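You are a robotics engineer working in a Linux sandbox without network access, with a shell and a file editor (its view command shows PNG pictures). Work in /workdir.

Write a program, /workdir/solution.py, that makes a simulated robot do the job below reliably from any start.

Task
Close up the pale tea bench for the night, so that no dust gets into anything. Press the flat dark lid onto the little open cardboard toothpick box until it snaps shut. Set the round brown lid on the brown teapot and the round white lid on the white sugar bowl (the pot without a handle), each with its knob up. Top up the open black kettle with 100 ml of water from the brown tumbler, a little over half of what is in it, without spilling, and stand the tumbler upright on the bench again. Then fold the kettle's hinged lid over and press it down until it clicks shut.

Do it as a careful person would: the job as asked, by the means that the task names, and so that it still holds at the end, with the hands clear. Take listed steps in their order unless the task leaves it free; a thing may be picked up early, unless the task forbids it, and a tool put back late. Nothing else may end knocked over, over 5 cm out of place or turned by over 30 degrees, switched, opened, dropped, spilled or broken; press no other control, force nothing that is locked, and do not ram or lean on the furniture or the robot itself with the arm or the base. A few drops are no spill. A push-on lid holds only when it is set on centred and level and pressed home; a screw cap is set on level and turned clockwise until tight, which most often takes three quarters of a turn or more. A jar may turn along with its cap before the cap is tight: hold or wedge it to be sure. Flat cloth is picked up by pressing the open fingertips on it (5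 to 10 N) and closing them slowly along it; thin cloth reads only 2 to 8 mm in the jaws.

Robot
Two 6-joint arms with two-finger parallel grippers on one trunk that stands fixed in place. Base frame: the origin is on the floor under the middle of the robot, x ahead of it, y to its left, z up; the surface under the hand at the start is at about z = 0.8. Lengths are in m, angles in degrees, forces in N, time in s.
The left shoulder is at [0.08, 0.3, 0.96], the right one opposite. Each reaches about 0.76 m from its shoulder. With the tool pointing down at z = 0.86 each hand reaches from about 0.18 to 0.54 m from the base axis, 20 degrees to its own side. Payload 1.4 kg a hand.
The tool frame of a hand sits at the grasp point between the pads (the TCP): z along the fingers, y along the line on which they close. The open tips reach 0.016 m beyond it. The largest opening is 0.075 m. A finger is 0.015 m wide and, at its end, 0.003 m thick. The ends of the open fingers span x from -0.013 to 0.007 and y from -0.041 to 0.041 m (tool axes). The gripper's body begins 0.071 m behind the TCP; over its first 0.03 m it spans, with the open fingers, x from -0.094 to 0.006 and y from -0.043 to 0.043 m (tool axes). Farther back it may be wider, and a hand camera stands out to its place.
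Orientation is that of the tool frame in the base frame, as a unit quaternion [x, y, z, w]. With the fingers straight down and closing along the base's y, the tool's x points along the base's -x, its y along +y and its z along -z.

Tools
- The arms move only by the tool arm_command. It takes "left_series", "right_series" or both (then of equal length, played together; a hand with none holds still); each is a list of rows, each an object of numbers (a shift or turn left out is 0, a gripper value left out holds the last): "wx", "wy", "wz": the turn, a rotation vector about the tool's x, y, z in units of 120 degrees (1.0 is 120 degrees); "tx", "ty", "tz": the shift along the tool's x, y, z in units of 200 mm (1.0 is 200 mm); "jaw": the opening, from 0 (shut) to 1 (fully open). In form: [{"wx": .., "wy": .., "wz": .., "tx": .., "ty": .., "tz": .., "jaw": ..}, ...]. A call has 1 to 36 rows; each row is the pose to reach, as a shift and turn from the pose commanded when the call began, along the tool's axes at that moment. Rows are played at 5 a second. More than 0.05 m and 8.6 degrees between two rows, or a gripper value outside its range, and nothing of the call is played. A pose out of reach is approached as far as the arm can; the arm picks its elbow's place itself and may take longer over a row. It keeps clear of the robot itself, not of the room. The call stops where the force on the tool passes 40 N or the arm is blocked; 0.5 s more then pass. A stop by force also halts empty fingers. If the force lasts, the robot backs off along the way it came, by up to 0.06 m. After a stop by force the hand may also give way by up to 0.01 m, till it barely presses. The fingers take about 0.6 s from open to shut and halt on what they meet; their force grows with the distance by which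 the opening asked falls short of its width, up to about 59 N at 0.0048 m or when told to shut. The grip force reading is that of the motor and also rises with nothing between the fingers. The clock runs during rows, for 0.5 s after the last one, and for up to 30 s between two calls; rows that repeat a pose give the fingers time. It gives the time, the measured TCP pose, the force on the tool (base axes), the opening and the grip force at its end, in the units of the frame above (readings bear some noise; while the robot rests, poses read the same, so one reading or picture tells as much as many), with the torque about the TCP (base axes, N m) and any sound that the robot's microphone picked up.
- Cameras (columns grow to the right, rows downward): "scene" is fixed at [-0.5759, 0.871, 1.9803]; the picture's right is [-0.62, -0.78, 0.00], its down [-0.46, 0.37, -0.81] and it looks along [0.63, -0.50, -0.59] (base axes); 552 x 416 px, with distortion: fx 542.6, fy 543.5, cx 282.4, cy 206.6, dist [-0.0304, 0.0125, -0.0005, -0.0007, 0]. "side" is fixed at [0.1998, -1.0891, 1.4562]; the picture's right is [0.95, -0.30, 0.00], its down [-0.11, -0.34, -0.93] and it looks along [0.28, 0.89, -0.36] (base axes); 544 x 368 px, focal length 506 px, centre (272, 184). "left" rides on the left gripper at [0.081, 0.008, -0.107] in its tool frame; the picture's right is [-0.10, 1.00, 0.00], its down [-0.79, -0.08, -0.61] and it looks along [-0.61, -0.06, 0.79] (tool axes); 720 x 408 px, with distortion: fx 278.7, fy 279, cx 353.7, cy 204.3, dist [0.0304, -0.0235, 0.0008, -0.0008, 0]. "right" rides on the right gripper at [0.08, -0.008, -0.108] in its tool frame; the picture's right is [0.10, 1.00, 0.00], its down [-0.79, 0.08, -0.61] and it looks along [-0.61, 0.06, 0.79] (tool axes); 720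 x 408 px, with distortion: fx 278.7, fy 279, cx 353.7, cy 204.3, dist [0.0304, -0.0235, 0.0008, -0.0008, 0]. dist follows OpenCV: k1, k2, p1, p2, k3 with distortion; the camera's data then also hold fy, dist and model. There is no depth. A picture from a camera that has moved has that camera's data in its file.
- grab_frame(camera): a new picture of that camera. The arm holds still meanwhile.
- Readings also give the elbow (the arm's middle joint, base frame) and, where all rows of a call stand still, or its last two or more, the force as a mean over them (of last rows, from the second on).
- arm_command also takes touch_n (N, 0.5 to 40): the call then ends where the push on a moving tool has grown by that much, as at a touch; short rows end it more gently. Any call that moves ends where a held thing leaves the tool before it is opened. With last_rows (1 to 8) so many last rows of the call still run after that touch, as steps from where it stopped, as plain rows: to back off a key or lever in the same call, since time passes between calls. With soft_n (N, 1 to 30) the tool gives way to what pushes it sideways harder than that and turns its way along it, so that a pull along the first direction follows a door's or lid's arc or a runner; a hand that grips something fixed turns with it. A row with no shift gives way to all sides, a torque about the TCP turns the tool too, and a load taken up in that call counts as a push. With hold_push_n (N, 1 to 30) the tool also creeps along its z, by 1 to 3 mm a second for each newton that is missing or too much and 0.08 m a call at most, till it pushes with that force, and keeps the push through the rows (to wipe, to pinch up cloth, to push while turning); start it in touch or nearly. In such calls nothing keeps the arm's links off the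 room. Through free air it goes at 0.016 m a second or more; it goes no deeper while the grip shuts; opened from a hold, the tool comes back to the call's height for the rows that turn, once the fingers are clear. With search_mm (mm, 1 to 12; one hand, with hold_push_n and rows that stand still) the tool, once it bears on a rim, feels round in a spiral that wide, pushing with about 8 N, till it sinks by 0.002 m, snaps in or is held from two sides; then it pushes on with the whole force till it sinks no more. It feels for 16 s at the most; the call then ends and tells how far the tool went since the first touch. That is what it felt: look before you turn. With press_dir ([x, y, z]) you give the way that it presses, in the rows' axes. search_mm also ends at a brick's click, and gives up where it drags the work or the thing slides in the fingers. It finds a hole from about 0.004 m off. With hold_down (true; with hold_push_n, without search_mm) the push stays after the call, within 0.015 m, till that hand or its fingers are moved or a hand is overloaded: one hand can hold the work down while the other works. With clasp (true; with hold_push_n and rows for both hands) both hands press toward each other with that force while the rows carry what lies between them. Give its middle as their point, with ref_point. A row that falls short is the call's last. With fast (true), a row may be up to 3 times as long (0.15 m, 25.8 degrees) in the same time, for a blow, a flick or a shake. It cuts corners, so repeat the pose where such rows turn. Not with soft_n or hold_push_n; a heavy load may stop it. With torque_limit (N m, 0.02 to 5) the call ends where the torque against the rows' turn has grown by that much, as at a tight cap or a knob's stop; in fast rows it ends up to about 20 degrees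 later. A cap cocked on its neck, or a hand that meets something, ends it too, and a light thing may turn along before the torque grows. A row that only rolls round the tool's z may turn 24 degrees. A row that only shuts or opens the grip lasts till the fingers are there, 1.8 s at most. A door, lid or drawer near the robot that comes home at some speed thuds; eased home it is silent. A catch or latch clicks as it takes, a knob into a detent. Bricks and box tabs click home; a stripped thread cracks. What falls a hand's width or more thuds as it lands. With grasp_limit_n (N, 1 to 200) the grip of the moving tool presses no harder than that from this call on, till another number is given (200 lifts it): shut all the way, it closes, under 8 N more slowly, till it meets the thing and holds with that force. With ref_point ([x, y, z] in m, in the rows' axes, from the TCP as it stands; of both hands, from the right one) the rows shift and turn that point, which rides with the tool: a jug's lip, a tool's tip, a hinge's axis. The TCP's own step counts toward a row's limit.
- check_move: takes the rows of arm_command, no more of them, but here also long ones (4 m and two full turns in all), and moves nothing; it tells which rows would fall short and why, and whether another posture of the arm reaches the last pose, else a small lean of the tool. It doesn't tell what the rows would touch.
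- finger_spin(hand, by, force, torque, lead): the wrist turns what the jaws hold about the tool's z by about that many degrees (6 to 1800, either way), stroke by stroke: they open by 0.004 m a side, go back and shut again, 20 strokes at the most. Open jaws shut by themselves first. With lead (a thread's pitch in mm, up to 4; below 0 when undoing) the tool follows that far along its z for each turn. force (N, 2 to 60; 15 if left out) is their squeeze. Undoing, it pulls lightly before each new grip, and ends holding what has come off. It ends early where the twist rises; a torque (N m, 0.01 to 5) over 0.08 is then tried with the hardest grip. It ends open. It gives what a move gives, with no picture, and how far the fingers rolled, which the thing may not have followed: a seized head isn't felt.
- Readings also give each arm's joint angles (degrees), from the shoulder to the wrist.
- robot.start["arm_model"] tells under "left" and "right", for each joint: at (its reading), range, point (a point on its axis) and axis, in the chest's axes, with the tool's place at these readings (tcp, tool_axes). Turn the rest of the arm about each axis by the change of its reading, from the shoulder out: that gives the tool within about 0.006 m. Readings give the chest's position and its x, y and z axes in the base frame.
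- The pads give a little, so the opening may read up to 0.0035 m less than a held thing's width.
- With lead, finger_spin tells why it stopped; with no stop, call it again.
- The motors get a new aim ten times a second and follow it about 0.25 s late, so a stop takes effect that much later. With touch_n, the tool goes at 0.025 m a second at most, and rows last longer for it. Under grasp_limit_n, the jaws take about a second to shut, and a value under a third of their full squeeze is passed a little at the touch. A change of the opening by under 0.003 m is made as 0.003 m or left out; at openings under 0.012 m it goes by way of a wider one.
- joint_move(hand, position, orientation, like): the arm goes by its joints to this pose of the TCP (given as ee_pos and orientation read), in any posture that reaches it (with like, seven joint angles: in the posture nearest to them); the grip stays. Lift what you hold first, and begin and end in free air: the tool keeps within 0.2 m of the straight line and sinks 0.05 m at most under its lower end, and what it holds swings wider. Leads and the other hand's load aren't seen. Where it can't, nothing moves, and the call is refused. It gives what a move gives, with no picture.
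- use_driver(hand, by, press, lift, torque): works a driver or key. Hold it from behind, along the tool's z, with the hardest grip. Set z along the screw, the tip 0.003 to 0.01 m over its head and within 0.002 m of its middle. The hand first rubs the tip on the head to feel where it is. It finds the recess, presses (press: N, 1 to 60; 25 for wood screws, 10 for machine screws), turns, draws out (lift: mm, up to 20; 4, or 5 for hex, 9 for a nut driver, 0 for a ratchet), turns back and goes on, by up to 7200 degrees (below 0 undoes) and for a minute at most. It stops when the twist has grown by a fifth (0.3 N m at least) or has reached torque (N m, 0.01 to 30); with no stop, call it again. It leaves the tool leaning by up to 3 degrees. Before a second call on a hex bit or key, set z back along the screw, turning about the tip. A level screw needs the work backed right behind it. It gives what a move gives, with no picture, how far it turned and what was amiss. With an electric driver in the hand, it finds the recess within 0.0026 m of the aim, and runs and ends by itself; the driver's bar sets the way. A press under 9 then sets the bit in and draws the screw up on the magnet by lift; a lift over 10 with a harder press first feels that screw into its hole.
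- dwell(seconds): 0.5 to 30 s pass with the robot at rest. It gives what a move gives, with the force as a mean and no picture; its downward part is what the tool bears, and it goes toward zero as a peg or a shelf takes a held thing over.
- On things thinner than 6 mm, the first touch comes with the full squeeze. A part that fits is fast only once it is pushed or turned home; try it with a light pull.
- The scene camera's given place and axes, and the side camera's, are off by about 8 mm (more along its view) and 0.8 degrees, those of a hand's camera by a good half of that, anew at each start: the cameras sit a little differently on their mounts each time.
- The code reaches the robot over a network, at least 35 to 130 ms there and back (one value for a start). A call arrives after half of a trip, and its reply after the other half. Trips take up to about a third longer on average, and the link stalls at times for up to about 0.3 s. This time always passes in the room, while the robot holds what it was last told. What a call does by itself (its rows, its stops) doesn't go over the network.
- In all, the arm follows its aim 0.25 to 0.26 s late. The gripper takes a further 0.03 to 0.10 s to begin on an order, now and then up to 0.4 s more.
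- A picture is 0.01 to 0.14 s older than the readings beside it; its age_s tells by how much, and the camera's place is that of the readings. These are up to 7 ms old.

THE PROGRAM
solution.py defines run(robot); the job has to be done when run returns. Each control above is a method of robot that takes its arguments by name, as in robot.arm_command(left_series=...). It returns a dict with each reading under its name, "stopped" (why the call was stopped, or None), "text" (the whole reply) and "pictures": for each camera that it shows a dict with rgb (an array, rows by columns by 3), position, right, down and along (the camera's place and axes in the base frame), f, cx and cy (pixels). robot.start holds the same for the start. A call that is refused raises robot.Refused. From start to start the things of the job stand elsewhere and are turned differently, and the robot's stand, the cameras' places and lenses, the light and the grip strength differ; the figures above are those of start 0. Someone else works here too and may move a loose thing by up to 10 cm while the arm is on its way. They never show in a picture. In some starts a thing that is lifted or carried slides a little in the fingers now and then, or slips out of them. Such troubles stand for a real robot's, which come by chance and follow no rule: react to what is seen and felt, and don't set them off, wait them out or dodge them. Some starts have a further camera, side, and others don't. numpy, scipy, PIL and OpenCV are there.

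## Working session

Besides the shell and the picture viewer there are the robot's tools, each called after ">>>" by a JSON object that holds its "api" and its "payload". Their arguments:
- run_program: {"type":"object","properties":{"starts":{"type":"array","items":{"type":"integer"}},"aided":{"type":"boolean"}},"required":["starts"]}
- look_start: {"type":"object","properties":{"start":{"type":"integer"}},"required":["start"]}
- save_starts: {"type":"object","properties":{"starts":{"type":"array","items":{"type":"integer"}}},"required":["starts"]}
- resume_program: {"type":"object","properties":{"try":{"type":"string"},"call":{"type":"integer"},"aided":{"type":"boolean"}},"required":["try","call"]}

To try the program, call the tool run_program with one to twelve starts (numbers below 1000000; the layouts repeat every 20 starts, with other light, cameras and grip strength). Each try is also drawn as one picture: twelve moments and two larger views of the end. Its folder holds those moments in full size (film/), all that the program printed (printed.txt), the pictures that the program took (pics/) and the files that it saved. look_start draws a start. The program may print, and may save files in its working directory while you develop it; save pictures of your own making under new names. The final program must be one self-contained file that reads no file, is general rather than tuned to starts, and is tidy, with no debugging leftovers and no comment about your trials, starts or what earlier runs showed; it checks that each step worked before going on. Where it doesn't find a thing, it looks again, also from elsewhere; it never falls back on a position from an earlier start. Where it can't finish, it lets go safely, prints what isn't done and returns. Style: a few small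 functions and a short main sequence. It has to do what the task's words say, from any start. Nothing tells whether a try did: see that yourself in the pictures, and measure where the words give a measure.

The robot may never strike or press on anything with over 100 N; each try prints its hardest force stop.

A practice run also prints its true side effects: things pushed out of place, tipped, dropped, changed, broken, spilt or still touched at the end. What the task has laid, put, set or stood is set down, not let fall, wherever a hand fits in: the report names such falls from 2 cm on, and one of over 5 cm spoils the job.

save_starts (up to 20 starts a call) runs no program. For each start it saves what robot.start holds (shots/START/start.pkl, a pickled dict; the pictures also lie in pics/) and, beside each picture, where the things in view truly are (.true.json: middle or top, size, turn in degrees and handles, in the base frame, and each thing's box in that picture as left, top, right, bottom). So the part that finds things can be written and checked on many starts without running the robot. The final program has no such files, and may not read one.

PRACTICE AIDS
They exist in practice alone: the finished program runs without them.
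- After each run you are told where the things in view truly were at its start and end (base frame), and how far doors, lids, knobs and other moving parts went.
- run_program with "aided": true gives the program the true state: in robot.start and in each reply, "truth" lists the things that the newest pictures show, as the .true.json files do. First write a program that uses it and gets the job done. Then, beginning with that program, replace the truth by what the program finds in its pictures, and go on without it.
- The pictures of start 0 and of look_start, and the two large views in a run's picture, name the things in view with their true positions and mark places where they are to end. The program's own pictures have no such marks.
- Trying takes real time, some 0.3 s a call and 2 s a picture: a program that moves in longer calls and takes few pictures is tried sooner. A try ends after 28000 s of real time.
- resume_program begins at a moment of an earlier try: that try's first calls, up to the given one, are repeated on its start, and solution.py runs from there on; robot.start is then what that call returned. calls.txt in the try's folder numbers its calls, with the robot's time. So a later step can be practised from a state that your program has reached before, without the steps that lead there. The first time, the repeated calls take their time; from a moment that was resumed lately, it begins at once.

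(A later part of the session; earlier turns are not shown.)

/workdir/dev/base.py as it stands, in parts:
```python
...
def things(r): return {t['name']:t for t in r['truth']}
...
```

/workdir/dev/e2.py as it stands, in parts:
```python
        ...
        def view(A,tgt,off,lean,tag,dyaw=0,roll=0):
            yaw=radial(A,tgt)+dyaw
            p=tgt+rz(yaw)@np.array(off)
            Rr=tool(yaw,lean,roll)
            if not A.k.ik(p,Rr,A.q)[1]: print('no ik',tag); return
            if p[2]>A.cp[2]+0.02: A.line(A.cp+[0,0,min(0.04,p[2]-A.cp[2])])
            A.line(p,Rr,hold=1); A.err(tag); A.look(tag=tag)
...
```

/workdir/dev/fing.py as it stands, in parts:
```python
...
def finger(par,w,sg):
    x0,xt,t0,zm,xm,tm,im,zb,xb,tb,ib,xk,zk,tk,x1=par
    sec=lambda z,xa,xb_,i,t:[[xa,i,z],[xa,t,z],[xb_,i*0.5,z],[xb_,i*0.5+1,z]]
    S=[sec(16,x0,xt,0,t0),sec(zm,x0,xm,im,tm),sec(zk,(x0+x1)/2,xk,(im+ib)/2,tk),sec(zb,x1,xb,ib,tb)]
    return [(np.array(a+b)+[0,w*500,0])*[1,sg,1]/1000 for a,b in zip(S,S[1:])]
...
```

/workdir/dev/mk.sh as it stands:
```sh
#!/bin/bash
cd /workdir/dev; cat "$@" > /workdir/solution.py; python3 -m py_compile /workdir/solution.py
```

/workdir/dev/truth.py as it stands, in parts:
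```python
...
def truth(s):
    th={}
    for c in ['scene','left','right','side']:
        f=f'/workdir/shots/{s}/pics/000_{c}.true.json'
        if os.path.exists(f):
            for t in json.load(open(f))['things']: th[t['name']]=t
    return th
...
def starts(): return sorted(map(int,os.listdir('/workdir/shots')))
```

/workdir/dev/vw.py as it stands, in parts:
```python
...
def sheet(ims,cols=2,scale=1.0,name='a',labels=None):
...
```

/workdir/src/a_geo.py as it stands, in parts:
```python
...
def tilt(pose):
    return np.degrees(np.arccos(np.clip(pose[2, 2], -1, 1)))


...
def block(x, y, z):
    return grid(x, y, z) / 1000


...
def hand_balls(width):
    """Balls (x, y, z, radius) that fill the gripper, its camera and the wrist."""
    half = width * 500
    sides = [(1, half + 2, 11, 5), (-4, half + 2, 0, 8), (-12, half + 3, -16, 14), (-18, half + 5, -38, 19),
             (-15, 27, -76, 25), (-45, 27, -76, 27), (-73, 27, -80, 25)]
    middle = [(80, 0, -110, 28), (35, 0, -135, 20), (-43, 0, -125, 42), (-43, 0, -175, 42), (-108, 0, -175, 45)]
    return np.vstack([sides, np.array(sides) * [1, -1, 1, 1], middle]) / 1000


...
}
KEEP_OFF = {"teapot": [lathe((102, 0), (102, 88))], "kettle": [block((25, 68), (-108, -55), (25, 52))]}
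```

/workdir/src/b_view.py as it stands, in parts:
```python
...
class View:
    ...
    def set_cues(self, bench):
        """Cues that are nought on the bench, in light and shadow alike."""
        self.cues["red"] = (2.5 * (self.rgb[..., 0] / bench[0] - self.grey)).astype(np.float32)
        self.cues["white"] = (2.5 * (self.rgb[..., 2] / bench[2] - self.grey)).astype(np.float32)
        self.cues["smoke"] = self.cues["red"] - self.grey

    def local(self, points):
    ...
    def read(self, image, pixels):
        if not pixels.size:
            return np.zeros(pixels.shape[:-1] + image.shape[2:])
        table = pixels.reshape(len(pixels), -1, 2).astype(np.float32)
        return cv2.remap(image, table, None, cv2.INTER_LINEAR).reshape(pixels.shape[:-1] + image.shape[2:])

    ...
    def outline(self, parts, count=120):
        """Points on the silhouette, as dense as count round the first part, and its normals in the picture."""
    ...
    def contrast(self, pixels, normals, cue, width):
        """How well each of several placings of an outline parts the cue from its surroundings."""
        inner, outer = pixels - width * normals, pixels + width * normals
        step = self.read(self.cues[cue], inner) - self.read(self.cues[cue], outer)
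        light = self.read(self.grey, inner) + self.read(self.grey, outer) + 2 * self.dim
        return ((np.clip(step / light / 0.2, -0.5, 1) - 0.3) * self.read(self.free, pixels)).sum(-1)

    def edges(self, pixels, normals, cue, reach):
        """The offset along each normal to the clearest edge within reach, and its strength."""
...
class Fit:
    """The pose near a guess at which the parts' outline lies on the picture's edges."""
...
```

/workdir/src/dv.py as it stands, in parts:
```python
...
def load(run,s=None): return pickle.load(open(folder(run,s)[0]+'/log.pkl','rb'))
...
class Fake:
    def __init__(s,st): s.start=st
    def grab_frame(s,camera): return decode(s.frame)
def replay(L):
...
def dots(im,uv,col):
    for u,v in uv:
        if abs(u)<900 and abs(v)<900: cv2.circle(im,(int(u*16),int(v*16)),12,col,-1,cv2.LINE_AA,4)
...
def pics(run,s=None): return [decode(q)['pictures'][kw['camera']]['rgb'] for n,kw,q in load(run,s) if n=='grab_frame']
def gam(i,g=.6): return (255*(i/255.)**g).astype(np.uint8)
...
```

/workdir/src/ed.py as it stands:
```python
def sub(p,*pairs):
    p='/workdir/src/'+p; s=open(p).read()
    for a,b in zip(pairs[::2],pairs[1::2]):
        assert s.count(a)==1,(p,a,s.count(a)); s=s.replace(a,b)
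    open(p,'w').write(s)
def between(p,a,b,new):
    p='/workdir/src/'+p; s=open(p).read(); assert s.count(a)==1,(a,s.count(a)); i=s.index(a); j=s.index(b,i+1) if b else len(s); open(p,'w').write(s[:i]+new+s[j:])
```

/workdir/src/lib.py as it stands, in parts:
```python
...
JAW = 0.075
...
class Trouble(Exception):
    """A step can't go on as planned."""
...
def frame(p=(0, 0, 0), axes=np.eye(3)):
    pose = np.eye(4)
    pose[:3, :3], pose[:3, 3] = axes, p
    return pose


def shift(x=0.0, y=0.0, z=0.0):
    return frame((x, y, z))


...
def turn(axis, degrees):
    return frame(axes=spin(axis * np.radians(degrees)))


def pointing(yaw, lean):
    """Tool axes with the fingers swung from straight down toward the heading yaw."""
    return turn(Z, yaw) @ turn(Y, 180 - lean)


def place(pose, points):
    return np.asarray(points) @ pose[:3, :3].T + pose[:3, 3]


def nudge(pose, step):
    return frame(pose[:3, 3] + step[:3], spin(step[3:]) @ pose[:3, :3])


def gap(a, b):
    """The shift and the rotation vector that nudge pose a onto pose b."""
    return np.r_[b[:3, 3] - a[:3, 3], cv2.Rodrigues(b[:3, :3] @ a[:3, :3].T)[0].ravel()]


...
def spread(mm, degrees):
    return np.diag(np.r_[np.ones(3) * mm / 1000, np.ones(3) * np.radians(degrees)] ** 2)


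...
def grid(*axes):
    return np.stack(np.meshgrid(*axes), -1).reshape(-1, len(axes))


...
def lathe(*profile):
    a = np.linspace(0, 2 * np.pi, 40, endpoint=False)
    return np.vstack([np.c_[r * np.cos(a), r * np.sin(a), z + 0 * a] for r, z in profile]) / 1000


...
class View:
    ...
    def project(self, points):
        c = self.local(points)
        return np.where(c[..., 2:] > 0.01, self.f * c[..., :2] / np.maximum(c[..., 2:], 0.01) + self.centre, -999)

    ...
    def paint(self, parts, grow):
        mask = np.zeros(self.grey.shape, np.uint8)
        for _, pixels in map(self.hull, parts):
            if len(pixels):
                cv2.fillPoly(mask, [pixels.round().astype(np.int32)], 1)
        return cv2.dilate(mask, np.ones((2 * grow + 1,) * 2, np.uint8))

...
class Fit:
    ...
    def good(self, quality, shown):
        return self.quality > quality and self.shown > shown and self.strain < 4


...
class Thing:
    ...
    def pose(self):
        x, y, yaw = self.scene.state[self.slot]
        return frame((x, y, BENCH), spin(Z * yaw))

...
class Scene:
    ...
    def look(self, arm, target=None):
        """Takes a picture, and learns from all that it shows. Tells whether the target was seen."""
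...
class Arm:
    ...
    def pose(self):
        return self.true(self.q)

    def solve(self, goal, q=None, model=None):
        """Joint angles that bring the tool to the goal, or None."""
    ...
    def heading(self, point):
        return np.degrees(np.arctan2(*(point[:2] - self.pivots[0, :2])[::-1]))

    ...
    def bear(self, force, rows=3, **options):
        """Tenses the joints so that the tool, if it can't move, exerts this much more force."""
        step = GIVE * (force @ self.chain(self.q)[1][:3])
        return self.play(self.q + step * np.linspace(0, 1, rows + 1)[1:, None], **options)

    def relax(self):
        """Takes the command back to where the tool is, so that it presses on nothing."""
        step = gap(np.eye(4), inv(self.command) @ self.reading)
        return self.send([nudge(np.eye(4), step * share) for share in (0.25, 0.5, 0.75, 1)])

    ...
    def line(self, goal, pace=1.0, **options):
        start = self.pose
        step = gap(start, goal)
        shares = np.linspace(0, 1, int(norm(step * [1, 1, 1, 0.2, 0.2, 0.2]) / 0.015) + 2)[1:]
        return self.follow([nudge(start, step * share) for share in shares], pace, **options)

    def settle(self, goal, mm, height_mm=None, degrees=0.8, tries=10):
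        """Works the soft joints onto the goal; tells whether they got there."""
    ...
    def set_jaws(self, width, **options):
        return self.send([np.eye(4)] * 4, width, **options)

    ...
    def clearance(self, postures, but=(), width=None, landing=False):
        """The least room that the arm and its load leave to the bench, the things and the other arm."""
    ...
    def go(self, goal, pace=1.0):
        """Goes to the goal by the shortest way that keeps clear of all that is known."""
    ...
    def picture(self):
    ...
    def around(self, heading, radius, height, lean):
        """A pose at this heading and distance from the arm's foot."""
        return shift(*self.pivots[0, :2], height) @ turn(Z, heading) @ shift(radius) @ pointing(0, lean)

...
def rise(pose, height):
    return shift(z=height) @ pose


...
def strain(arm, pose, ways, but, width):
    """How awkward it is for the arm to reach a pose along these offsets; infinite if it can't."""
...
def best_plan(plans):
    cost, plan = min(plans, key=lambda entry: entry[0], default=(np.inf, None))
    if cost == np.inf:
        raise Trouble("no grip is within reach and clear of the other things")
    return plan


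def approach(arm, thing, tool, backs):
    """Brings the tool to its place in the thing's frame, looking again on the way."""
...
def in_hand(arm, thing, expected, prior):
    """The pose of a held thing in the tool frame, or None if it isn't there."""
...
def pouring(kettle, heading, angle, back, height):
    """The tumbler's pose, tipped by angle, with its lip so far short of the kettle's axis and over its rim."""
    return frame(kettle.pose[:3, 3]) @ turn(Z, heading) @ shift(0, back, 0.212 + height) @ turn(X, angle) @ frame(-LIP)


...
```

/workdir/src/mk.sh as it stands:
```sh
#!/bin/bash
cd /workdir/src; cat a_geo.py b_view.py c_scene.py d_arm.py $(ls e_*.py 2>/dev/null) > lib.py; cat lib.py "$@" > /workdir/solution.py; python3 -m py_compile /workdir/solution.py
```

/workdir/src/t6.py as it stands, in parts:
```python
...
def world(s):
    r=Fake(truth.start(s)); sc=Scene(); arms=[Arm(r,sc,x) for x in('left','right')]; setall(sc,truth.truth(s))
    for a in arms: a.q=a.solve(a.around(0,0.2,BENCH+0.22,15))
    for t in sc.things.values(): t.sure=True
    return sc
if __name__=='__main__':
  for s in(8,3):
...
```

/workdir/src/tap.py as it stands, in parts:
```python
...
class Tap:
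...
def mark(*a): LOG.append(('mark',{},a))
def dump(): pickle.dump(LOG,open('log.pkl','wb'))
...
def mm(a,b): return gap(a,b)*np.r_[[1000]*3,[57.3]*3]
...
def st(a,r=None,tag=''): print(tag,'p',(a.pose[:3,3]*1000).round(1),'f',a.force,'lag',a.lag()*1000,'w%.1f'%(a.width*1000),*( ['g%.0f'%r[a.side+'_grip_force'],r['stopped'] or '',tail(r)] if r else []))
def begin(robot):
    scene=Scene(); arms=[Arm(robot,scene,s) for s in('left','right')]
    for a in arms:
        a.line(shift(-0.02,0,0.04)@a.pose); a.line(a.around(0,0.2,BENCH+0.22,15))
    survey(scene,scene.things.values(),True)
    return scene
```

View /workdir/view/a.png

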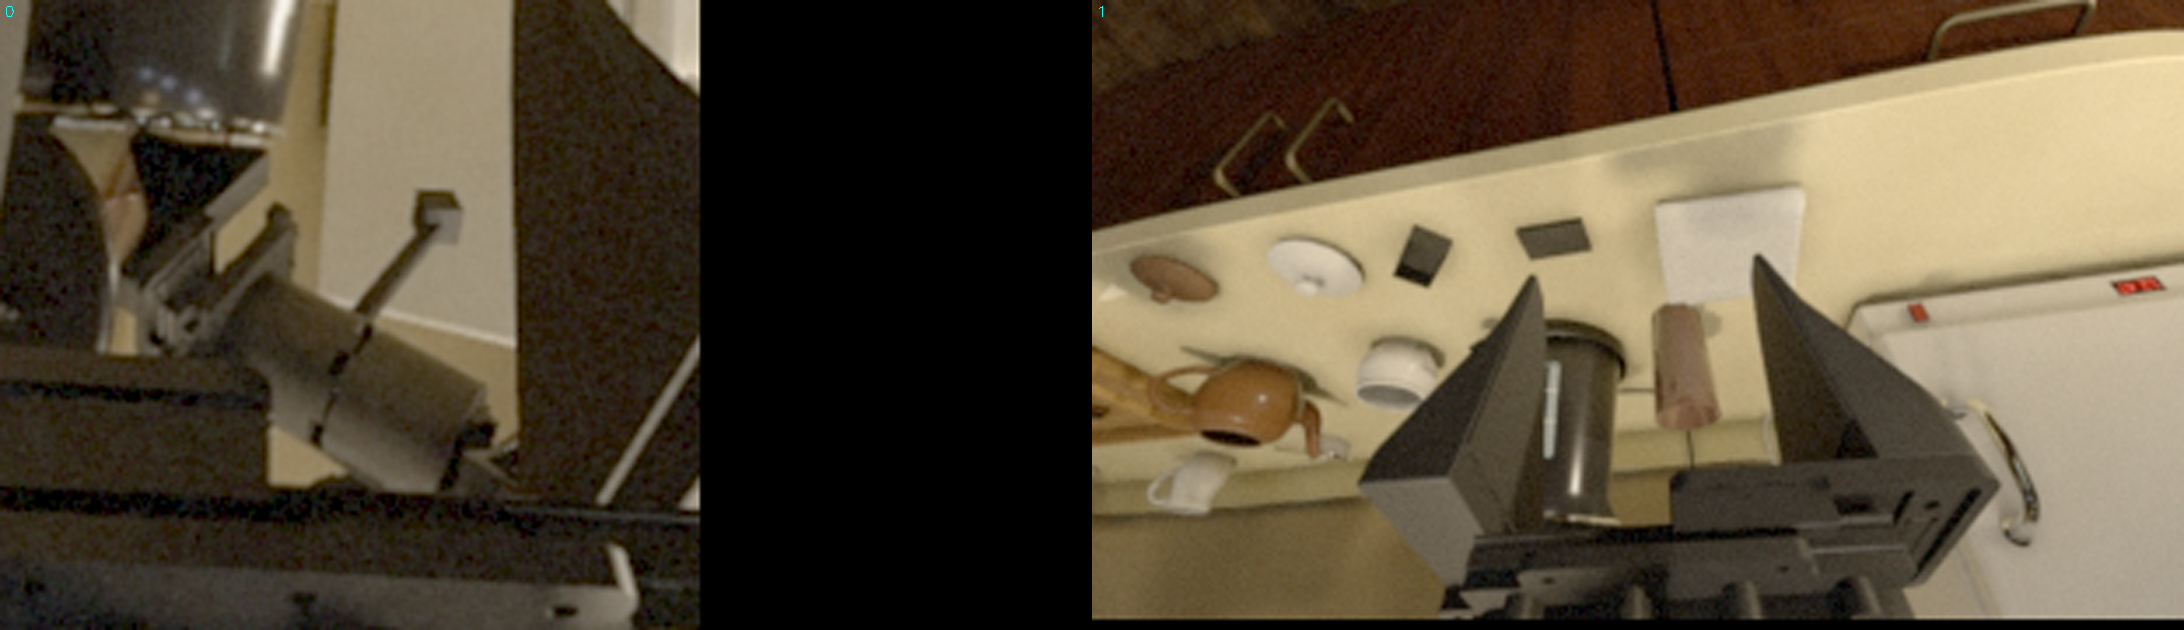

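```bash
cd /workdir/src; cat > t8.py <<'E'
from t6 import *
for s in(3,17,12,8):
    sc=world(s); a=sc.arms[0]; k,t=sc.things['kettle'],sc.things['tumbler']; t.stands=False; print(s,k.pose[:2,3]*1000,a.heading(k.pose[:3,3]))
    for lean in(70,):
      g=shift(z=.094)@pointing(0,lean)@shift(0,0,-.007); a.load=[place(inv(g),lathe(*[(27+6.5*z/130,z) for z in range(0,131,13)]))]; a.width=.064
      for phi in(15,20,25,30):
        o=[]
        for h in(-50,-40,-30,-20,-10):
            res=[]
            for ang in(45,55,78):
              r='--'
              for H in np.arange(.01,.09,.005):
                q=a.solve(shift(-.01)@pouring(k,h,ang,.01,H)@turn(Z,-phi)@g,a.solve(a.around(-15,.55,1.05,60)))
                if q is not None and a.clearance([q])>.01: r='%2.0f(%2.0f)'%(H*1000,np.degrees(q[2])); break
              res.append('%6s'%r)
            o.append('%d:'%h+'/'.join(res))
        print(lean,phi,' '.join(o))
E
python3 t8.py
```

```text
3 [690.  68.] -20.22738852507703
70 15 -50:    --/45(36)/25(64) -40:65(29)/45(48)/25(67) -30:65(42)/45(53)/25(67) -20:65(46)/45(54)/60(55) -10:80(39)/55(47)/70(42)
70 20 -50:    --/    --/25(56) -40:    --/45(33)/25(60) -30:65(23)/45(42)/30(58) -20:65(35)/45(45)/55(47) -10:80(25)/60(35)/65(29)
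70 25 -50:    --/    --/25(46) -40:    --/    --/25(50) -30:    --/45(21)/30(49) -20:    --/50(26)/45(38) -10:    --/    --/    --
70 30 -50:    --/    --/25(29) -40:    --/    --/25(37) -30:    --/    --/30(34) -20:    --/    --/    -- -10:    --/    --/    --
17 [690. 168.] -11.831820190292373
70 15 -50:    --/45(44)/25(72) -40:65(41)/45(57)/25(76) -30:65(53)/45(64)/25(78) -20:65(59)/45(67)/60(71) -10:80(57)/55(65)/70(65)
70 20 -50:    --/45(18)/25(65) -40:    --/45(45)/25(70) -30:65(41)/45(55)/30(71) -20:65(51)/45(60)/55(65) -10:80(50)/60(57)/65(59)
70 25 -50:    --/    --/25(56) -40:    --/45(23)/25(63) -30:    --/45(43)/30(64) -20:65(39)/50(49)/45(60) -10:80(39)/60(47)/60(51)
70 30 -50:    --/    --/25(45) -40:    --/    --/25(53) -30:    --/    --/30(55) -20:    --/50(33)/45(49) -10:    --/60(33)/55(39)
12 [540. 218.] -9.715653455674166
70 15 -50:65(91)/45(101)/25(117) -40:65(99)/45(107)/25(121) -30:65(104)/45(111)/25(122) -20:65(108)/45(113)/60(116) -10:80(106)/55(112)/70(112)
70 20 -50:65(83)/45(94)/25(112) -40:65(92)/45(101)/25(116) -30:65(99)/45(106)/30(117) -20:65(103)/45(109)/55(112) -10:80(102)/60(106)/65(108)
70 25 -50:65(74)/45(87)/25(107) -40:65(85)/45(95)/25(111) -30:65(92)/45(100)/30(112) -20:65(97)/50(102)/45(109) -10:80(97)/60(102)/60(104)
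70 30 -50:65(64)/45(79)/25(102) -40:65(77)/45(87)/25(105) -30:65(85)/45(94)/30(106) -20:70(90)/50(97)/45(103) -10:80(92)/60(96)/55(99)
8 [540. 168.] -15.390402396797525
70 15 -50:65(93)/45(102)/25(117) -40:65(100)/45(107)/25(119) -30:65(104)/45(110)/25(120) -20:65(106)/45(111)/60(113) -10:80(104)/55(109)/70(108)
70 20 -50:65(86)/45(96)/25(112) -40:65(93)/45(101)/25(115) -30:65(99)/45(105)/30(115) -20:65(102)/45(107)/55(109) -10:80(100)/60(104)/65(104)
70 25 -50:65(78)/45(89)/25(107) -40:65(87)/45(95)/25(110) -30:65(93)/45(100)/30(110) -20:65(97)/50(101)/45(106) -10:80(95)/60(99)/60(100)
70 30 -50:65(68)/45(81)/25(101) -40:65(79)/45(88)/25(104) -30:65(86)/45(93)/30(104) -20:70(90)/50(95)/45(100) -10:80(90)/60(94)/55(95)
```

```bash
cd /workdir/src; cat > t9.py <<'E'
from dv import *
def views(run,s,idx):
    out=[]
    for i,(sc,a,T) in enumerate(replay(load(run,s))):
        if i<7 and a.load==[]: sc.look(a)
        if i in idx: out.append((a.picture(),sc.things['tumbler'].pose,dict(T)))
    return out
if __name__=='__main__':
    L=load(11); cams=[kw['camera'] for n,kw,q in L if n=='grab_frame' and kw['camera']!='scene']; print(len(cams))
    V=views(11,5,(7,31))+views(10,2,(7,)); pickle.dump(V,open('V.pkl','wb')); ims=[]
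    for v,p,T in V:
        print((v.pose[:3,3]-p[:3,3])*1000)
        c=v.project(place(p,Z*.13)).astype(int); x0=max(0,min(440,c[0]-140)); cr=lambda im:im[:220,x0:x0+280]
        lg=np.log(v.rgb+4); n=lambda a:np.clip((a-np.percentile(a,1))/(np.percentile(a,99)-np.percentile(a,1))*255,0,255).astype(np.uint8)
        ims+=[gam(cr(v.rgb)),n(cr(lg[...,2]-lg[...,0])),n(cr(lg[...,1]-lg[...,0])),n(cr(lg[...,0]))]
    sheet(ims,4,1.7)
E
python3 t9.py
```

```text
33
[-10.2 -30.2 253.2]
[-13.6 -28.5 255.7]
[ -6.8 -25.7 244.6]
```

View /workdir/view/a.png

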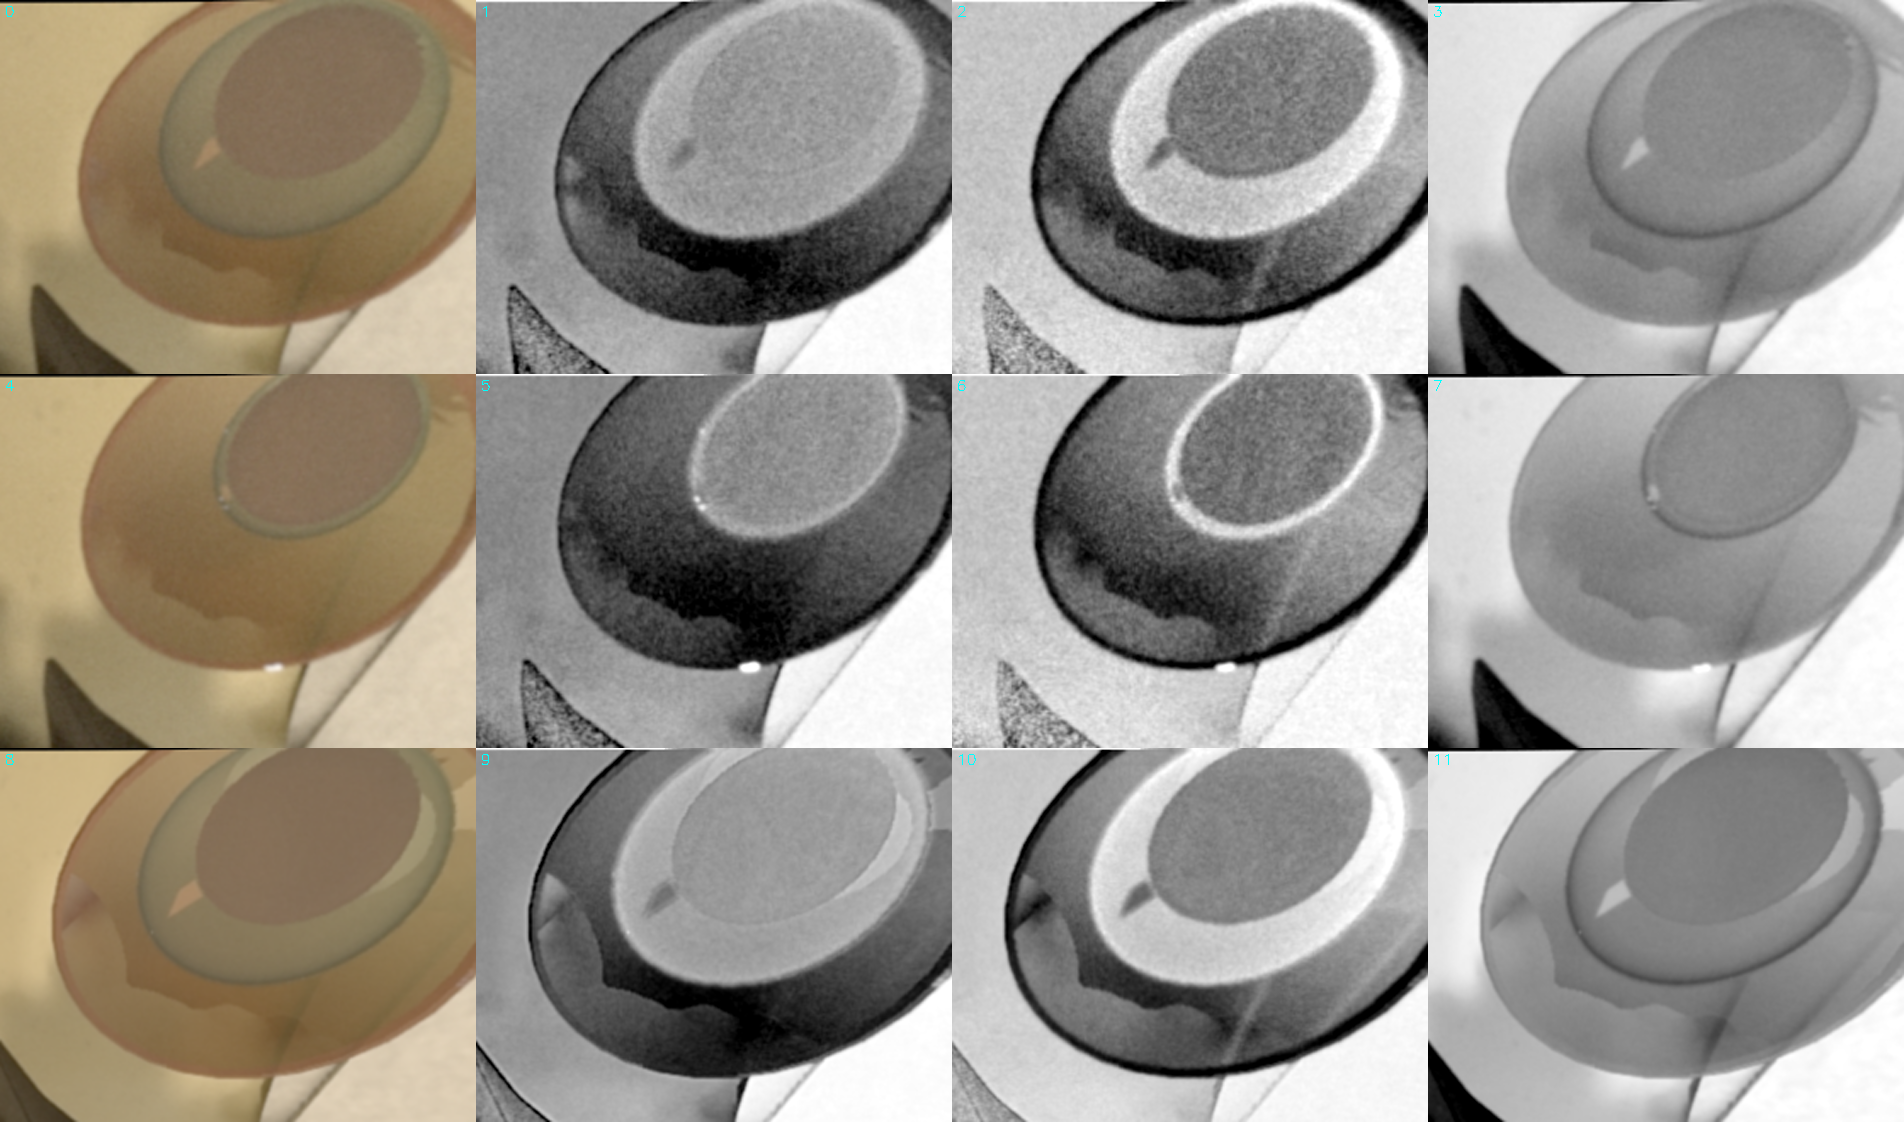

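```bash
cd /workdir/src; python3 - <<'E'
from ed import *
sub('b_view.py','''        self.cues["smoke"] = self.cues["red"] - self.grey
''','''        self.cues["smoke"], self.cues["water"] = self.cues["red"] - self.grey, self.cues["white"] / 2 - self.cues["red"]
''')
E
./mk.sh; cat > t10.py <<'E'
from t9 import *
from scipy.optimize import least_squares
V=pickle.load(open('V.pkl','rb'))
def ring(v,pose,r,z,cue,sign=1,reach=5):
    P,N=v.outline([place(pose,lathe((r,z)))],200); uv=v.project(P); ok=v.read(v.free,uv)>.99; uv,N=uv[ok],N[ok]
    o,s=v.edges(uv,N*sign,cue,reach); return (uv+N*sign*o[:,None])[s>.08],np.median(s)
def resid(v,uv,c,r):
    d=np.c_[(uv-v.centre)/v.f,np.ones(len(uv))]@v.pose[:3,:3].T; o=v.pose[:3,3]; t=(c[2]-o[2])/d[:,2]; p=o+d*t[:,None]
    return (norm(p[:,:2]-c[:2],axis=1)-r)*1000
ims=[]
for v,p,T in V:
    v.cues["water"]=v.cues["white"]/2-v.cues["red"]
    m=[lathe((33.3,130))]; P,N=v.outline([place(p,m[0])]); st=grid(*[np.linspace(-.012,.012,25)]*2,[0]); b=st[v.contrast(v.project(P+st[:,None]),N,'red',2).argmax()]
    f=Fit(v,m,'red',.3,shift(*b)@p,spread(4,.01)); p=f.pose
    zs=np.arange(8,120.); sc=[]
    for z in zs:
        P,N=v.outline([place(p,lathe((26+5.3*z/130,z)))]); sc.append(v.contrast(v.project(P),N,'water',2))
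    z=zs[np.argmax(sc)]; print('mouth q',f.quality,f.shown,'dz',(p[2,3]-.8)*1000,'z',z,max(sc))
    E=[ring(v,p,33.3,130,'red',reach=3),ring(v,p,26+5.3*z/130,z,'water'),ring(v,p,25,6,'red',reach=7)]; H=[.13,z/1000,.006]; im=gam(v.rgb)
    for (uv,s),h in zip(E,H):
        x=least_squares(lambda x:resid(v,uv,np.r_[x[:2],p[2,3]+h],x[2]),np.r_[p[:2,3],.03],loss='soft_l1',f_scale=.2); print('   ',len(uv),'%.2f'%s,((x.x-np.r_[p[:2,3],0])*1000).round(2).tolist(),np.median(abs(x.fun)).round(2)); dots(im,uv[::3],(0,255,0))
    ims.append(im[:220,440:])
sheet(ims,3,2)
E
python3 t10.py
```

```text
mouth q 0.9827215302658439 0.7833333333333333 dz 5.057596122101882 z 81.0 53.210392
    156 0.26 [0.0, -0.02, 33.25] 0.06
    168 0.21 [0.14, 0.53, 29.27] 0.17
    96 0.11 [0.91, 5.14, 28.88] 0.19
mouth q 0.9313821041137592 0.7 dz 4.699881094828218 z 31.0 42.04335
    138 0.25 [-0.0, -0.03, 33.25] 0.07
    147 0.19 [0.31, 0.2, 26.97] 0.25
    148 0.16 [0.55, 1.97, 26.51] 0.14
mouth q 0.9967724518144996 0.55 dz 3.376244328603284 z 81.0 42.817703
    109 0.32 [-0.01, -0.03, 33.25] 0.04
    151 0.20 [0.37, 0.68, 29.16] 0.19
    71 0.03 [0.64, 4.38, 28.75] 0.08
```

```bash
cd /workdir/src; cat > e_pour.py <<'E'


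# ---------------------------------------------------------------- pouring

LIP = np.array([0, -0.033, 0.13])
TUMBLER_GRIP = shift(z=0.094) @ pointing(0, 70) @ shift(z=-0.007)


def bore(z):
    return 26 + 5.3 * z / 130


def content(level, angle=0.0):
    """The ml in the tumbler, tipped by angle, when the water crosses its axis at level (mm)."""
    z = np.arange(6.05, 130, 0.1)
    cut = np.clip((level - z) / (bore(z) * np.tan(np.radians(angle)) + 0.05), -1, 1)
    return (bore(z) ** 2 * (np.arccos(-cut) + cut * np.sqrt(1 - cut ** 2))).sum() / 1e4


def angle_keeping(ml):
    """The tilt at which the tumbler holds this much, level with its lip."""
    angles = np.arange(89.0, 20, -1)
    return np.interp(ml, [content(130 - bore(130) * np.tan(np.radians(angle)), angle) for angle in angles], angles)


def pouring(kettle, heading, aside, angle):
    """The tumbler's pose with its lip over the kettle; the lip lies aside of the lower finger."""
    height = np.interp(angle, [45, 55, 65, 78], [0.282, 0.262, 0.254, 0.247])
    mouth = frame(kettle.pose[:3, 3]) @ shift(-0.008, 0, height) @ turn(Z, heading) @ shift(y=0.012)
    return mouth @ turn(X, angle) @ frame(-LIP) @ turn(Z, -aside)


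def mouth_view(arm, tumbler):
    """A pose from which the hand's camera looks down into the tumbler as steeply as it can."""
    mouth, views = place(tumbler.pose, Z * 0.13), []
    for aside, radius, height, lean, roll in grid([-6, 0, 6], np.arange(0.3, 0.68, 0.02), [0.03, 0.07, 0.11],
                                                  np.arange(0, 61, 10), [0, -60, 60, -95, 95]):
        pose = arm.around(arm.heading(mouth) + aside, radius, mouth[2] + height, lean) @ turn(Z, roll)
        sight = mouth - (pose @ arm.mount)[:3, 3]
        x, y, depth = place(inv(pose @ arm.mount), mouth)
        if abs(x) < 0.8 * depth and -0.32 * depth < y < (0.1 if abs(x) > 0.7 * depth else -0.25) * depth:
            views.append((max(0.25, norm(sight[:2]) / abs(sight[2])) + norm(sight) + 0.1 * abs(x / depth), pose))
    for _, pose in sorted(views, key=lambda view: view[0]):
        if strain(arm, pose, [], [], JAW) < 3:
            return pose
    raise Trouble("can't get a look into the tumbler")


def water_level(view, pose):
    """The height in mm of the water's edge, from its size beside that of the tumbler's mouth; or None."""
    mouth = [lathe((33.3, 130))]
    points, normals = view.outline([place(pose, mouth[0])])
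    steps = grid(*[np.linspace(-0.012, 0.012, 25)] * 2, [-0.006, 0, 0.006])
    best = steps[view.contrast(view.project(points + steps[:, None]), normals, "red", 2).argmax()]
    rim = Fit(view, mouth, "red", 0.3, shift(*best) @ pose, spread(5, 0.01))
    levels = np.arange(10.0, 120)
    rings = [view.outline([place(rim.pose, lathe((bore(level), level)))]) for level in levels]
    level = levels[np.argmax([view.contrast(view.project(points), normals, "water", 2) for points, normals in rings])]
    for _ in range(4):
        edge = Fit(view, [lathe((bore(level), level))], "water", 0.5, rim.pose, np.diag([1e-6, 1e-6, 1e-4, 1e-9, 1e-9, 1e-9]),
                   reaches=(4, 3))
        level += edge.step[2] * 800
    return level if rim.good(0.7, 0.4) and edge.good(0.6, 0.4) else None
E
./mk.sh; cat > t10.py <<'E'
from t9 import *
from t6 import world
for v,p,T in pickle.load(open('V.pkl','rb')):
    v.cues["water"]=v.cues["white"]/2-v.cues["red"]; t0=time.time()
    l=water_level(v,p); print(l,content(l),angle_keeping(content(l)),time.time()-t0)
print([(m,round(angle_keeping(m),1)) for m in range(20,220,20)])
for s in(3,17,12,8,5):
    sc=world(s); a=sc.arms[0]; k,t=sc.things['kettle'],sc.things['tumbler']; pv=mouth_view(a,t); print(s,((pv@a.mount)[:3,3]-t.pose[:3,3])*1000,place(inv(pv@a.mount),place(t.pose,Z*.13))*1000,end=' ')
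    g=TUMBLER_GRIP; t.stands=False; a.load=[place(inv(g),lathe(*[(27+6.5*z/130,z) for z in range(0,131,13)]))]; a.width=.0657
    home=frame(t.pose[:3,3])@turn(Z,a.heading(t.pose[:3,3])); q0=a.solve(home@g,a.solve(a.around(0,.45,.95,60)))
    poses=[home@g,rise(home,.19)@g]+[pouring(k,-30,20,x)@g for x in(45,55,65,85)]; Q=[q0]; ok=True
    for A,B in zip(poses,poses[1:]):
        for f in np.linspace(0,1,12)[1:]:
            q=a.solve(nudge(A,gap(A,B)*f),Q[-1])
            if q is None: ok=False;break
            Q.append(q)
    Q=np.array(Q); print(ok,[round(a.clearance(Q[i:i+11])*1000) for i in range(11,len(Q)-5,11)],np.degrees(np.minimum(Q-a.limits[:,0],a.limits[:,1]-Q).min(0))[2:].round())
E
python3 t10.py
```

```text
81.30055552583251 182.741974210694 58.07689056362575 0.049538612365722656
29.60785153131765 52.97076317552186 76.68638907590852 0.03872513771057129
81.09921037687629 182.20167370038163 58.183542715844666 0.03958559036254883
[(20, np.float64(82.1)), (40, np.float64(78.6)), (60, np.float64(75.7)), (80, np.float64(72.9)), (100, np.float64(70.3)), (120, np.float64(67.8)), (140, np.float64(65.2)), (160, np.float64(62.2)), (180, np.float64(58.6)), (200, np.float64(54.3))]
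3 [  7.   75.2 318.1] [-125.9    2.6  158.8] False [11, 16, 11] [32. 54. 76. 30.]
17 [-53.3  72.1 340.8] [-48.  -59.6 215.9] True [12, 13, 15, 12] [34. 51. 66. 26.]
12 [-24.2  36.  295.1] [-81.1 -43.7 143.8] True [12, 13, 16, 12] [27. 41. 61. 25.]
8 [-12.3  32.  282.6] [-80.9 -39.2 128. ] True [12, 13, 16, 12] [25. 41. 68. 28.]
5 [  2.9  28.8 290.7] [-95.8 -37.6 126.8] True [11, 13, 15, 12] [49. 48. 72. 29.]
```

```bash
cd /workdir/src; python3 - <<'E'
from ed import *
between('e_pour.py','def mouth_view','def water_level','''def mouth_view(arm, tumbler):
    """A pose from which the hand's camera looks down into the tumbler as steeply as it can."""
    mouth = place(tumbler.pose, Z * 0.13)
    facing, views = turn(Z, arm.heading(mouth)), []
    for yaw, lean, roll in grid([-30, -15, 0, 15, 30], np.arange(0, 61, 10), [0, -60, 60, -80, 80, -100, 100]):
        turned = facing @ pointing(yaw, lean) @ turn(Z, roll)
        for eye in grid([0, -0.015, -0.03, -0.045], [0, -0.015, 0.015, -0.03, 0.03], [0.11, 0.14]):
            x, y, depth = -place(facing, eye) @ (turned @ arm.mount)[:3, :3]
            if abs(x) < 0.85 * depth and -0.42 * depth < y < (0.1 if abs(x) > 0.7 * depth else -0.3) * depth:
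                pose = shift(*mouth + place(facing, eye) - place(turned, arm.mount[:3, 3])) @ turned
                views.append((max(0.2, norm(eye[:2]) / eye[2]) + eye[2] + 0.2 * max(0, -y / depth - 0.2), pose))
    for _, pose in sorted(views, key=lambda view: view[0]):
        if strain(arm, pose, [], [], JAW) < 3:
            return pose
    raise Trouble("can't get a look into the tumbler")


''')
sub('e_pour.py','''    levels = np.arange(10.0, 120)
''','''    view.free = view.free * view.paint([place(rim.pose, lathe((30.5, 130)))], 0)
    levels = np.arange(10.0, 120)
''')
E
./mk.sh; cat > t10.py <<'E'
from t9 import *
from t6 import world,truth
for v,p,T in pickle.load(open('V.pkl','rb')):
    v.cues["water"]=v.cues["white"]/2-v.cues["red"]; t0=time.time()
    l=water_level(v,p); print(l,content(l),angle_keeping(content(l)),time.time()-t0)
for s in(3,17,12,8,5,0):
    sc=world(s); a=sc.arms[0]; k,t=sc.things['kettle'],sc.things['tumbler']; t0=time.time(); pv=mouth_view(a,t); c=place(inv(pv@a.mount),place(t.pose,Z*.13)); print(s,((pv@a.mount)[:3,3]-t.pose[:3,3])*1000,c*100/c[2],np.degrees(a.solve(pv)),'%.1f'%(time.time()-t0),a.clearance([a.solve(pv)]).round(3))
E
python3 t10.py
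```

```text
81.2869701745528 182.72109467714253 58.081012061103706 0.04882192611694336
29.60785153131765 52.97076317552186 76.68638907590852 0.036153316497802734
81.09921037687629 182.20167370038163 58.183542715844666 0.03686094284057617
3 [ -3.7 -29.8 270. ] [ 82.3 -34.3 100. ] [-2.8 56.6 32.7 51.1 83.7 92.5] 0.4 0.025
17 [-16.6  29.2 270. ] [-75.5 -16.  100. ] [  7.   40.3  70.   20.1  97.6 -93.5] 0.3 0.008
12 [-11.9 -17.5 240. ] [ 76.5 -39.6 100. ] [-25.9  33.6  79.2  36.6  62.9  62.4] 0.1 0.026
8 [-13.9 -16.  240. ] [ 75.7 -39.2 100. ] [-19.6  28.9  85.4  35.3  62.7  62. ] 0.1 0.015
5 [-15.6 -14.4 240. ] [ 75.5 -39.7 100. ] [-10.7  60.8  32.9  54.7  64.1  64.6] 0.2 0.021
0 [-14.  -15.9 240. ] [ 76.6 -39.5 100. ] [-16.9  42.4  66.   40.2  63.9  64.2] 0.1 0.016
```

```bash
cd /workdir/src; python3 - <<'E'
from t6 import *
import collections
D=collections.defaultdict(list)
for s in truth.starts():
    T=truth.truth(s); T=list(T.values()) if isinstance(T,dict) else T
    k=[t for t in T if t['name']=='kettle base']
    if not k: continue
    k=np.array(k[0]['centre'])
    for t in T:
        c=t.get('centre') or t.get('top')
        if c: D[t['name']].append((np.r_[(np.array(c)-k)[:2],c[2]],t.get('size'),t.get('yaw'),t.get('foot_top_z')))
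for n,l in D.items():
    C=np.array([x[0] for x in l])*1000
    if C[0,2]>780: print(n,len(l),C.min(0),C.max(0) if np.ptp(C,axis=0).max()>4 else '',l[0][1:])
E
```

```text
empty toothpick box 19 [-266.  -85.  810.] [-141.   47.  810.] ([0.06, 0.035, 0.02], -91.0, [0.8, 0.82])
teapot lid 19 [-250. -445.  816.] [-101. -208.  816.] ([0.069, 0.069, 0.032], -91.0, [0.8, 0.832])
brown teapot 19 [-123. -449.  847.] [  27. -353.  847.] ([0.202, 0.112, 0.095], -1.0, [0.8, 0.895])
sugar bowl lid 19 [-249. -238.  818.] [-149.  -80.  818.] ([0.078, 0.078, 0.036], -73.0, [0.8, 0.836])
sugar bowl 19 [-150. -268.  832.] [  77. -122.  832.] ([0.089, 0.089, 0.065], 97.0, [0.8, 0.865])
smoked tumbler 19 [-60. 162. 865.]  ([0.068, 0.066, 0.13], 90.0, [0.8, 0.93])
kettle 19 [  0. -31. 914.]  ([0.219, 0.156, 0.196], -90.0, [0.816, 1.012])
tea bench 17 [ -60. -268.  800.]  ([2.06, 0.4], 90.0, None)
kettle lid 19 [   1.  -53. 1072.]  (None, None, None)
toothpick box lid 19 [-210.   62.  804.]  ([0.062, 0.037, 0.008], 90.0, [0.8, 0.808])
white guest towel 19 [-166.  222.  812.]  (None, None, None)
blue teacup 19 [-140. -668.  836.]  ([0.098, 0.075, 0.055], -140.0, [0.809, 0.864])
kettle switch 19 [-97. -55. 838.]  (None, None, None)
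kettle base 19 [  0.   0. 811.]  ([0.179, 0.179, 0.023], -90.0, [0.8, 0.823])
tea tray 14 [-100. -758.  825.]  ([0.42, 0.28, 0.05], 90.0, [0.8, 0.85])
towel warmer switch 13 [-52. 422. 834.]  (None, None, None)
towel warmer door 2 [-53. 571. 999.]  (None, None, None)
teaspoon 5 [ -30. -768.  816.]  ([0.14, 0.029, 0.014], 95.0, [0.809, 0.823])
tea strainer 1 [ 170. -518.  824.]  ([0.184, 0.065, 0.047], 98.0, [0.8, 0.847])
```

```bash
cd /workdir/src; python3 - <<'E'
from ed import *
sub('a_geo.py','''KEEP_OFF = {"teapot": [lathe((102, 0), (102, 88))], "kettle": [block((25, 68), (-108, -55), (25, 52))]}''',
'''KEEP_OFF = {  # the teapot's handle and spout; the kettle's switch, and the towel, warmer and tray that stand beside it
    "teapot": [lathe((102, 0), (102, 88))],
    "kettle": [block((25, 68), (-108, -55), (25, 52)), block((-290, -160), (-235, -85), (0, 20)),
               block((-760, -360), (-80, 250), (0, 380)), block((550, 970), (-240, 40), (0, 60))]}''')
sub('a_geo.py','(80, 0, -110, 28)','(83, 0, -111, 24)')
E
cat >> e_pour.py <<'E'


def plan_pour(arm, kettle, tumbler):
    plans, arm.load = [], [place(inv(TUMBLER_GRIP), part) for part in tumbler.parts]
    for heading, aside in grid(np.arange(-50, -9, 10), [15, 20, 25]):
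        poses = [pouring(kettle, heading, aside, angle) @ TUMBLER_GRIP for angle in (45, 55, 70, 80)]
        plans.append((strain(arm, poses[0], poses[1:], [tumbler], JAW) - aside / 5, (heading, aside)))
    arm.load = []
    return best_plan(plans)
E
cat > x4.py <<'E'
def level(arm,cup):
    arm.go(mouth_view(arm,cup)); l=water_level(arm.picture(),cup.pose); print('level',l,l and content(l)); return l
def run(robot):
    robot=Tap(robot)
    try:
        scene=begin(robot); arm,R=scene.arms; cup,kettle=scene.things['tumbler'],scene.things['kettle']
        V=content(level(arm,cup)); plan=plan_pour(arm,kettle,cup); A=angle_keeping(V-100); print(plan,A)
        home=frame(cup.pose[:3,3])@turn(Z,arm.heading(cup.pose[:3,3])); grip=inv(cup.pose)@home@TUMBLER_GRIP
        approach(arm,cup,grip,(0.09,0.055))
        goal=cup.pose@grip; arm.line(goal,0.5); arm.settle(goal,1.5,3)
        r=arm.set_jaws(0,grasp_limit_n=50); home=frame(cup.pose[:3,3])@turn(Z,arm.heading(cup.pose[:3,3]))
        held=inv(arm.pose)@home; cup.stands=cup.loose=False; p0=arm.pose
        arm.bear(Z*5.5); arm.line(rise(p0,0.02),.5); prior=np.diag((np.array([3,1,3,1,4,1])/[1000,1000,1000,57,57,57])**2)
        def hand(): h2=in_hand(arm,cup,held,prior); return None if h2 is None else mm(held,h2)
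        print('held',hand(),arm.width)
        arm.load=[place(held,p) for p in cup.parts]
        P=lambda a:pouring(kettle,*plan,a)@inv(held)
        up=rise(home,.19)@inv(held); arm.line(up,.6)
        arm.line(P(45),.5); arm.line(P(52),.5); print('n',robot.n,hand()); mark('tip',robot.n)
        for a in list(np.arange(56,A-1,4))+[A]*7:
            r=arm.line(P(a),.3)
            if a==A: r=arm.read(robot.dwell(seconds=2))
            arm.picture()
            print('%.1f %.1f %.1f'%(r['time_s'],a,tilt(arm.pose@held)),TRUTH['smoked tumbler'].get('tilt'),end=' | ')
        print('n',robot.n,hand())
        for w in (P(55),P(45),up): arm.line(w,.5)
        arm.line(rise(home,.012)@inv(held),.6); arm.settle(rise(home,.01)@inv(held),2,4)
        for h in(.003,-.002): r=arm.line(rise(home,h)@inv(held),.4)
        arm.relax(); arm.set_jaws(JAW); arm.load=[]; cup.stands=cup.loose=True
        arm.line(arm.pose@shift(z=-.09),.6); scene.look(arm,cup); level(arm,cup); print('n',robot.n)
    finally: dump()
E
./mk.sh tap.py x4.py; python3 - <<'E'
from t6 import *
for s in(3,17,12,8,5,0):
    sc=world(s); a=sc.arms[0]; k,t=sc.things['kettle'],sc.things['tumbler']; print(s,plan_pour(a,k,t),mouth_view(a,t)[:3,3])
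E
```

```text
3 (np.int64(-30), np.int64(15)) [0.7 0.3 1. ]
17 (np.int64(-30), np.int64(20)) [0.7 0.3 1. ]
12 (np.int64(-50), np.int64(25)) [0.5 0.4 1. ]
8 (np.int64(-50), np.int64(25)) [0.5 0.3 1. ]
5 (np.int64(-40), np.int64(25)) [0.6 0.3 1. ]
0 (np.int64(-50), np.int64(25)) [0.6 0.3 1. ]
```

>>> {"api": "run_program", "payload": {"starts": [3], "aided": true}}

```text
start 3: the program ran to its end; ended at 127 s after 83 calls; force stops 0; side effects: none; picture: runs/012_start3/film.png
truly, at the start (base frame, m): empty toothpick box middle [0.47, -0.017, 0.81], turned -122.0 degrees; teapot lid middle [0.482, -0.357, 0.816], turned -21.0 degrees; brown teapot middle [0.671, -0.33, 0.847], turned 21.0 degrees; sugar bowl lid middle [0.475, -0.146, 0.818], turned -66.0 degrees; sugar bowl middle [0.676, -0.146, 0.832], turned -154.0 degrees; smoked tumbler middle [0.63, 0.23, 0.865], turned 90.0 degrees; kettle middle [0.69, 0.037, 0.914], turned -90.0 degrees; tea bench top [0.63, -0.2, 0.8], turned 90.0 degrees; kettle lid middle [0.691, 0.015, 1.072], turned to 82.0 degrees (shut 0.0, open 82.0); white guest towel middle [0.524, 0.29, 0.812], its own corners [[0.578, 0.228, 0.803], [0.581, 0.233, 0.809], [0.603, 0.247, 0.807], [0.579, 0.226, 0.819]], 29% lying open; toothpick box lid middle [0.48, 0.13, 0.804], turned 90.0 degrees; blue teacup middle [0.55, -0.6, 0.836], turned -140.0 degrees; kettle switch middle [0.593, 0.013, 0.838], turned to 0.0 degrees (shut 0.0, open 14.0); kettle base middle [0.69, 0.068, 0.811], turned -90.0 degrees; towel chest top drawer middle [0.615, 0.56, 0.646], slid to 0.0 (shut 0.0, open 0.37); towel warmer door middle [0.637, 0.639, 0.999], turned to 0.0 degrees (shut 0.0, open 110.0)
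truly, at the end (base frame, m): empty toothpick box middle [0.47, -0.017, 0.81], turned -122.0 degrees; teapot lid middle [0.482, -0.357, 0.816], turned -21.0 degrees; brown teapot middle [0.671, -0.33, 0.847], turned 21.0 degrees; sugar bowl lid middle [0.475, -0.146, 0.818], turned -66.0 degrees; sugar bowl middle [0.676, -0.146, 0.832], turned -154.0 degrees; smoked tumbler middle [0.63, 0.229, 0.865], turned 95.0 degrees; kettle middle [0.69, 0.037, 0.914], turned -90.0 degrees; tea bench top [0.63, -0.2, 0.8], turned 90.0 degrees; kettle lid middle [0.691, 0.015, 1.072], turned to 81.9 degrees (shut 0.0, open 82.0); white guest towel middle [0.524, 0.29, 0.812], its own corners [[0.578, 0.228, 0.803], [0.581, 0.233, 0.809], [0.603, 0.247, 0.807], [0.579, 0.226, 0.819]], 29% lying open; towel warmer switch middle [0.638, 0.49, 0.834], turned to -7.0 degrees (shut -7.0, open 7.0); kettle base middle [0.69, 0.068, 0.811], turned -90.0 degrees; kettle base cord middle [0.886, 0.194, 0.827]; kettle base plug middle [0.978, 0.22, 0.97], turned -90.0 degrees; towel warmer plug middle [0.978, 0.36, 0.97], turned -90.0 degrees; toothpick box lid middle [0.48, 0.13, 0.804], turned 90.0 degrees
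truly, parts that move: kettle lid turns from 0 (shut) to 82 (open) degrees: 82 at the start, 81.9 to 82 on the way, 81.9 at the end; kettle switch turns from 0 (shut) to 14 (open) degrees: 0 at the start, 0 to 0 on the way, 0 at the end; towel chest top drawer slides from 0 (shut) to 370 (open) mm: 0 at the start, 0 to 0 on the way, 0 at the end; towel warmer door turns from 0 (shut) to 110 (open) degrees: 0 at the start, 0 to 0 on the way, 0 at the end; towel warmer switch turns from -7 (shut) to 7 (open) degrees: -7 at the start, -7 to -7 on the way, -7 at the end
level 78.59173162847394 175.4693822607752
(np.int64(-40), np.int64(15)) 73.54923798583724
held [-0.2 -0.1 -0.  -0.  -0.2  0. ] 0.0653
n 37 None
68.6 56.0 55.7 56 | 70.0 60.0 59.9 60 | 71.5 64.0 64.1 64 | 72.9 68.0 68.1 68 | 74.3 72.0 72.4 73 | 77.9 73.5 74.3 75 | 81.4 73.5 74.2 75 | 84.8 73.5 74.0 74 | 88.2 73.5 73.6 74 | 91.6 73.5 73.6 74 | 95.0 73.5 73.6 74 | 98.4 73.5 73.5 74 | n 69 [-0.5  0.2  0.2  0.1  0.3 -0.1]
level 35.1532621207725 65.98589217500304
n 83
```

```bash
cd /workdir/src; python3 - <<'E'
from dv import *
P=pics(12); print(len(P))
sheet([gam(P[i][100:408,60:380],.55) for i in range(10,24)]+[gam(P[6][:308,400:]),gam(P[-1][:308,400:])],6,.9)
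E
```

```text
26
```

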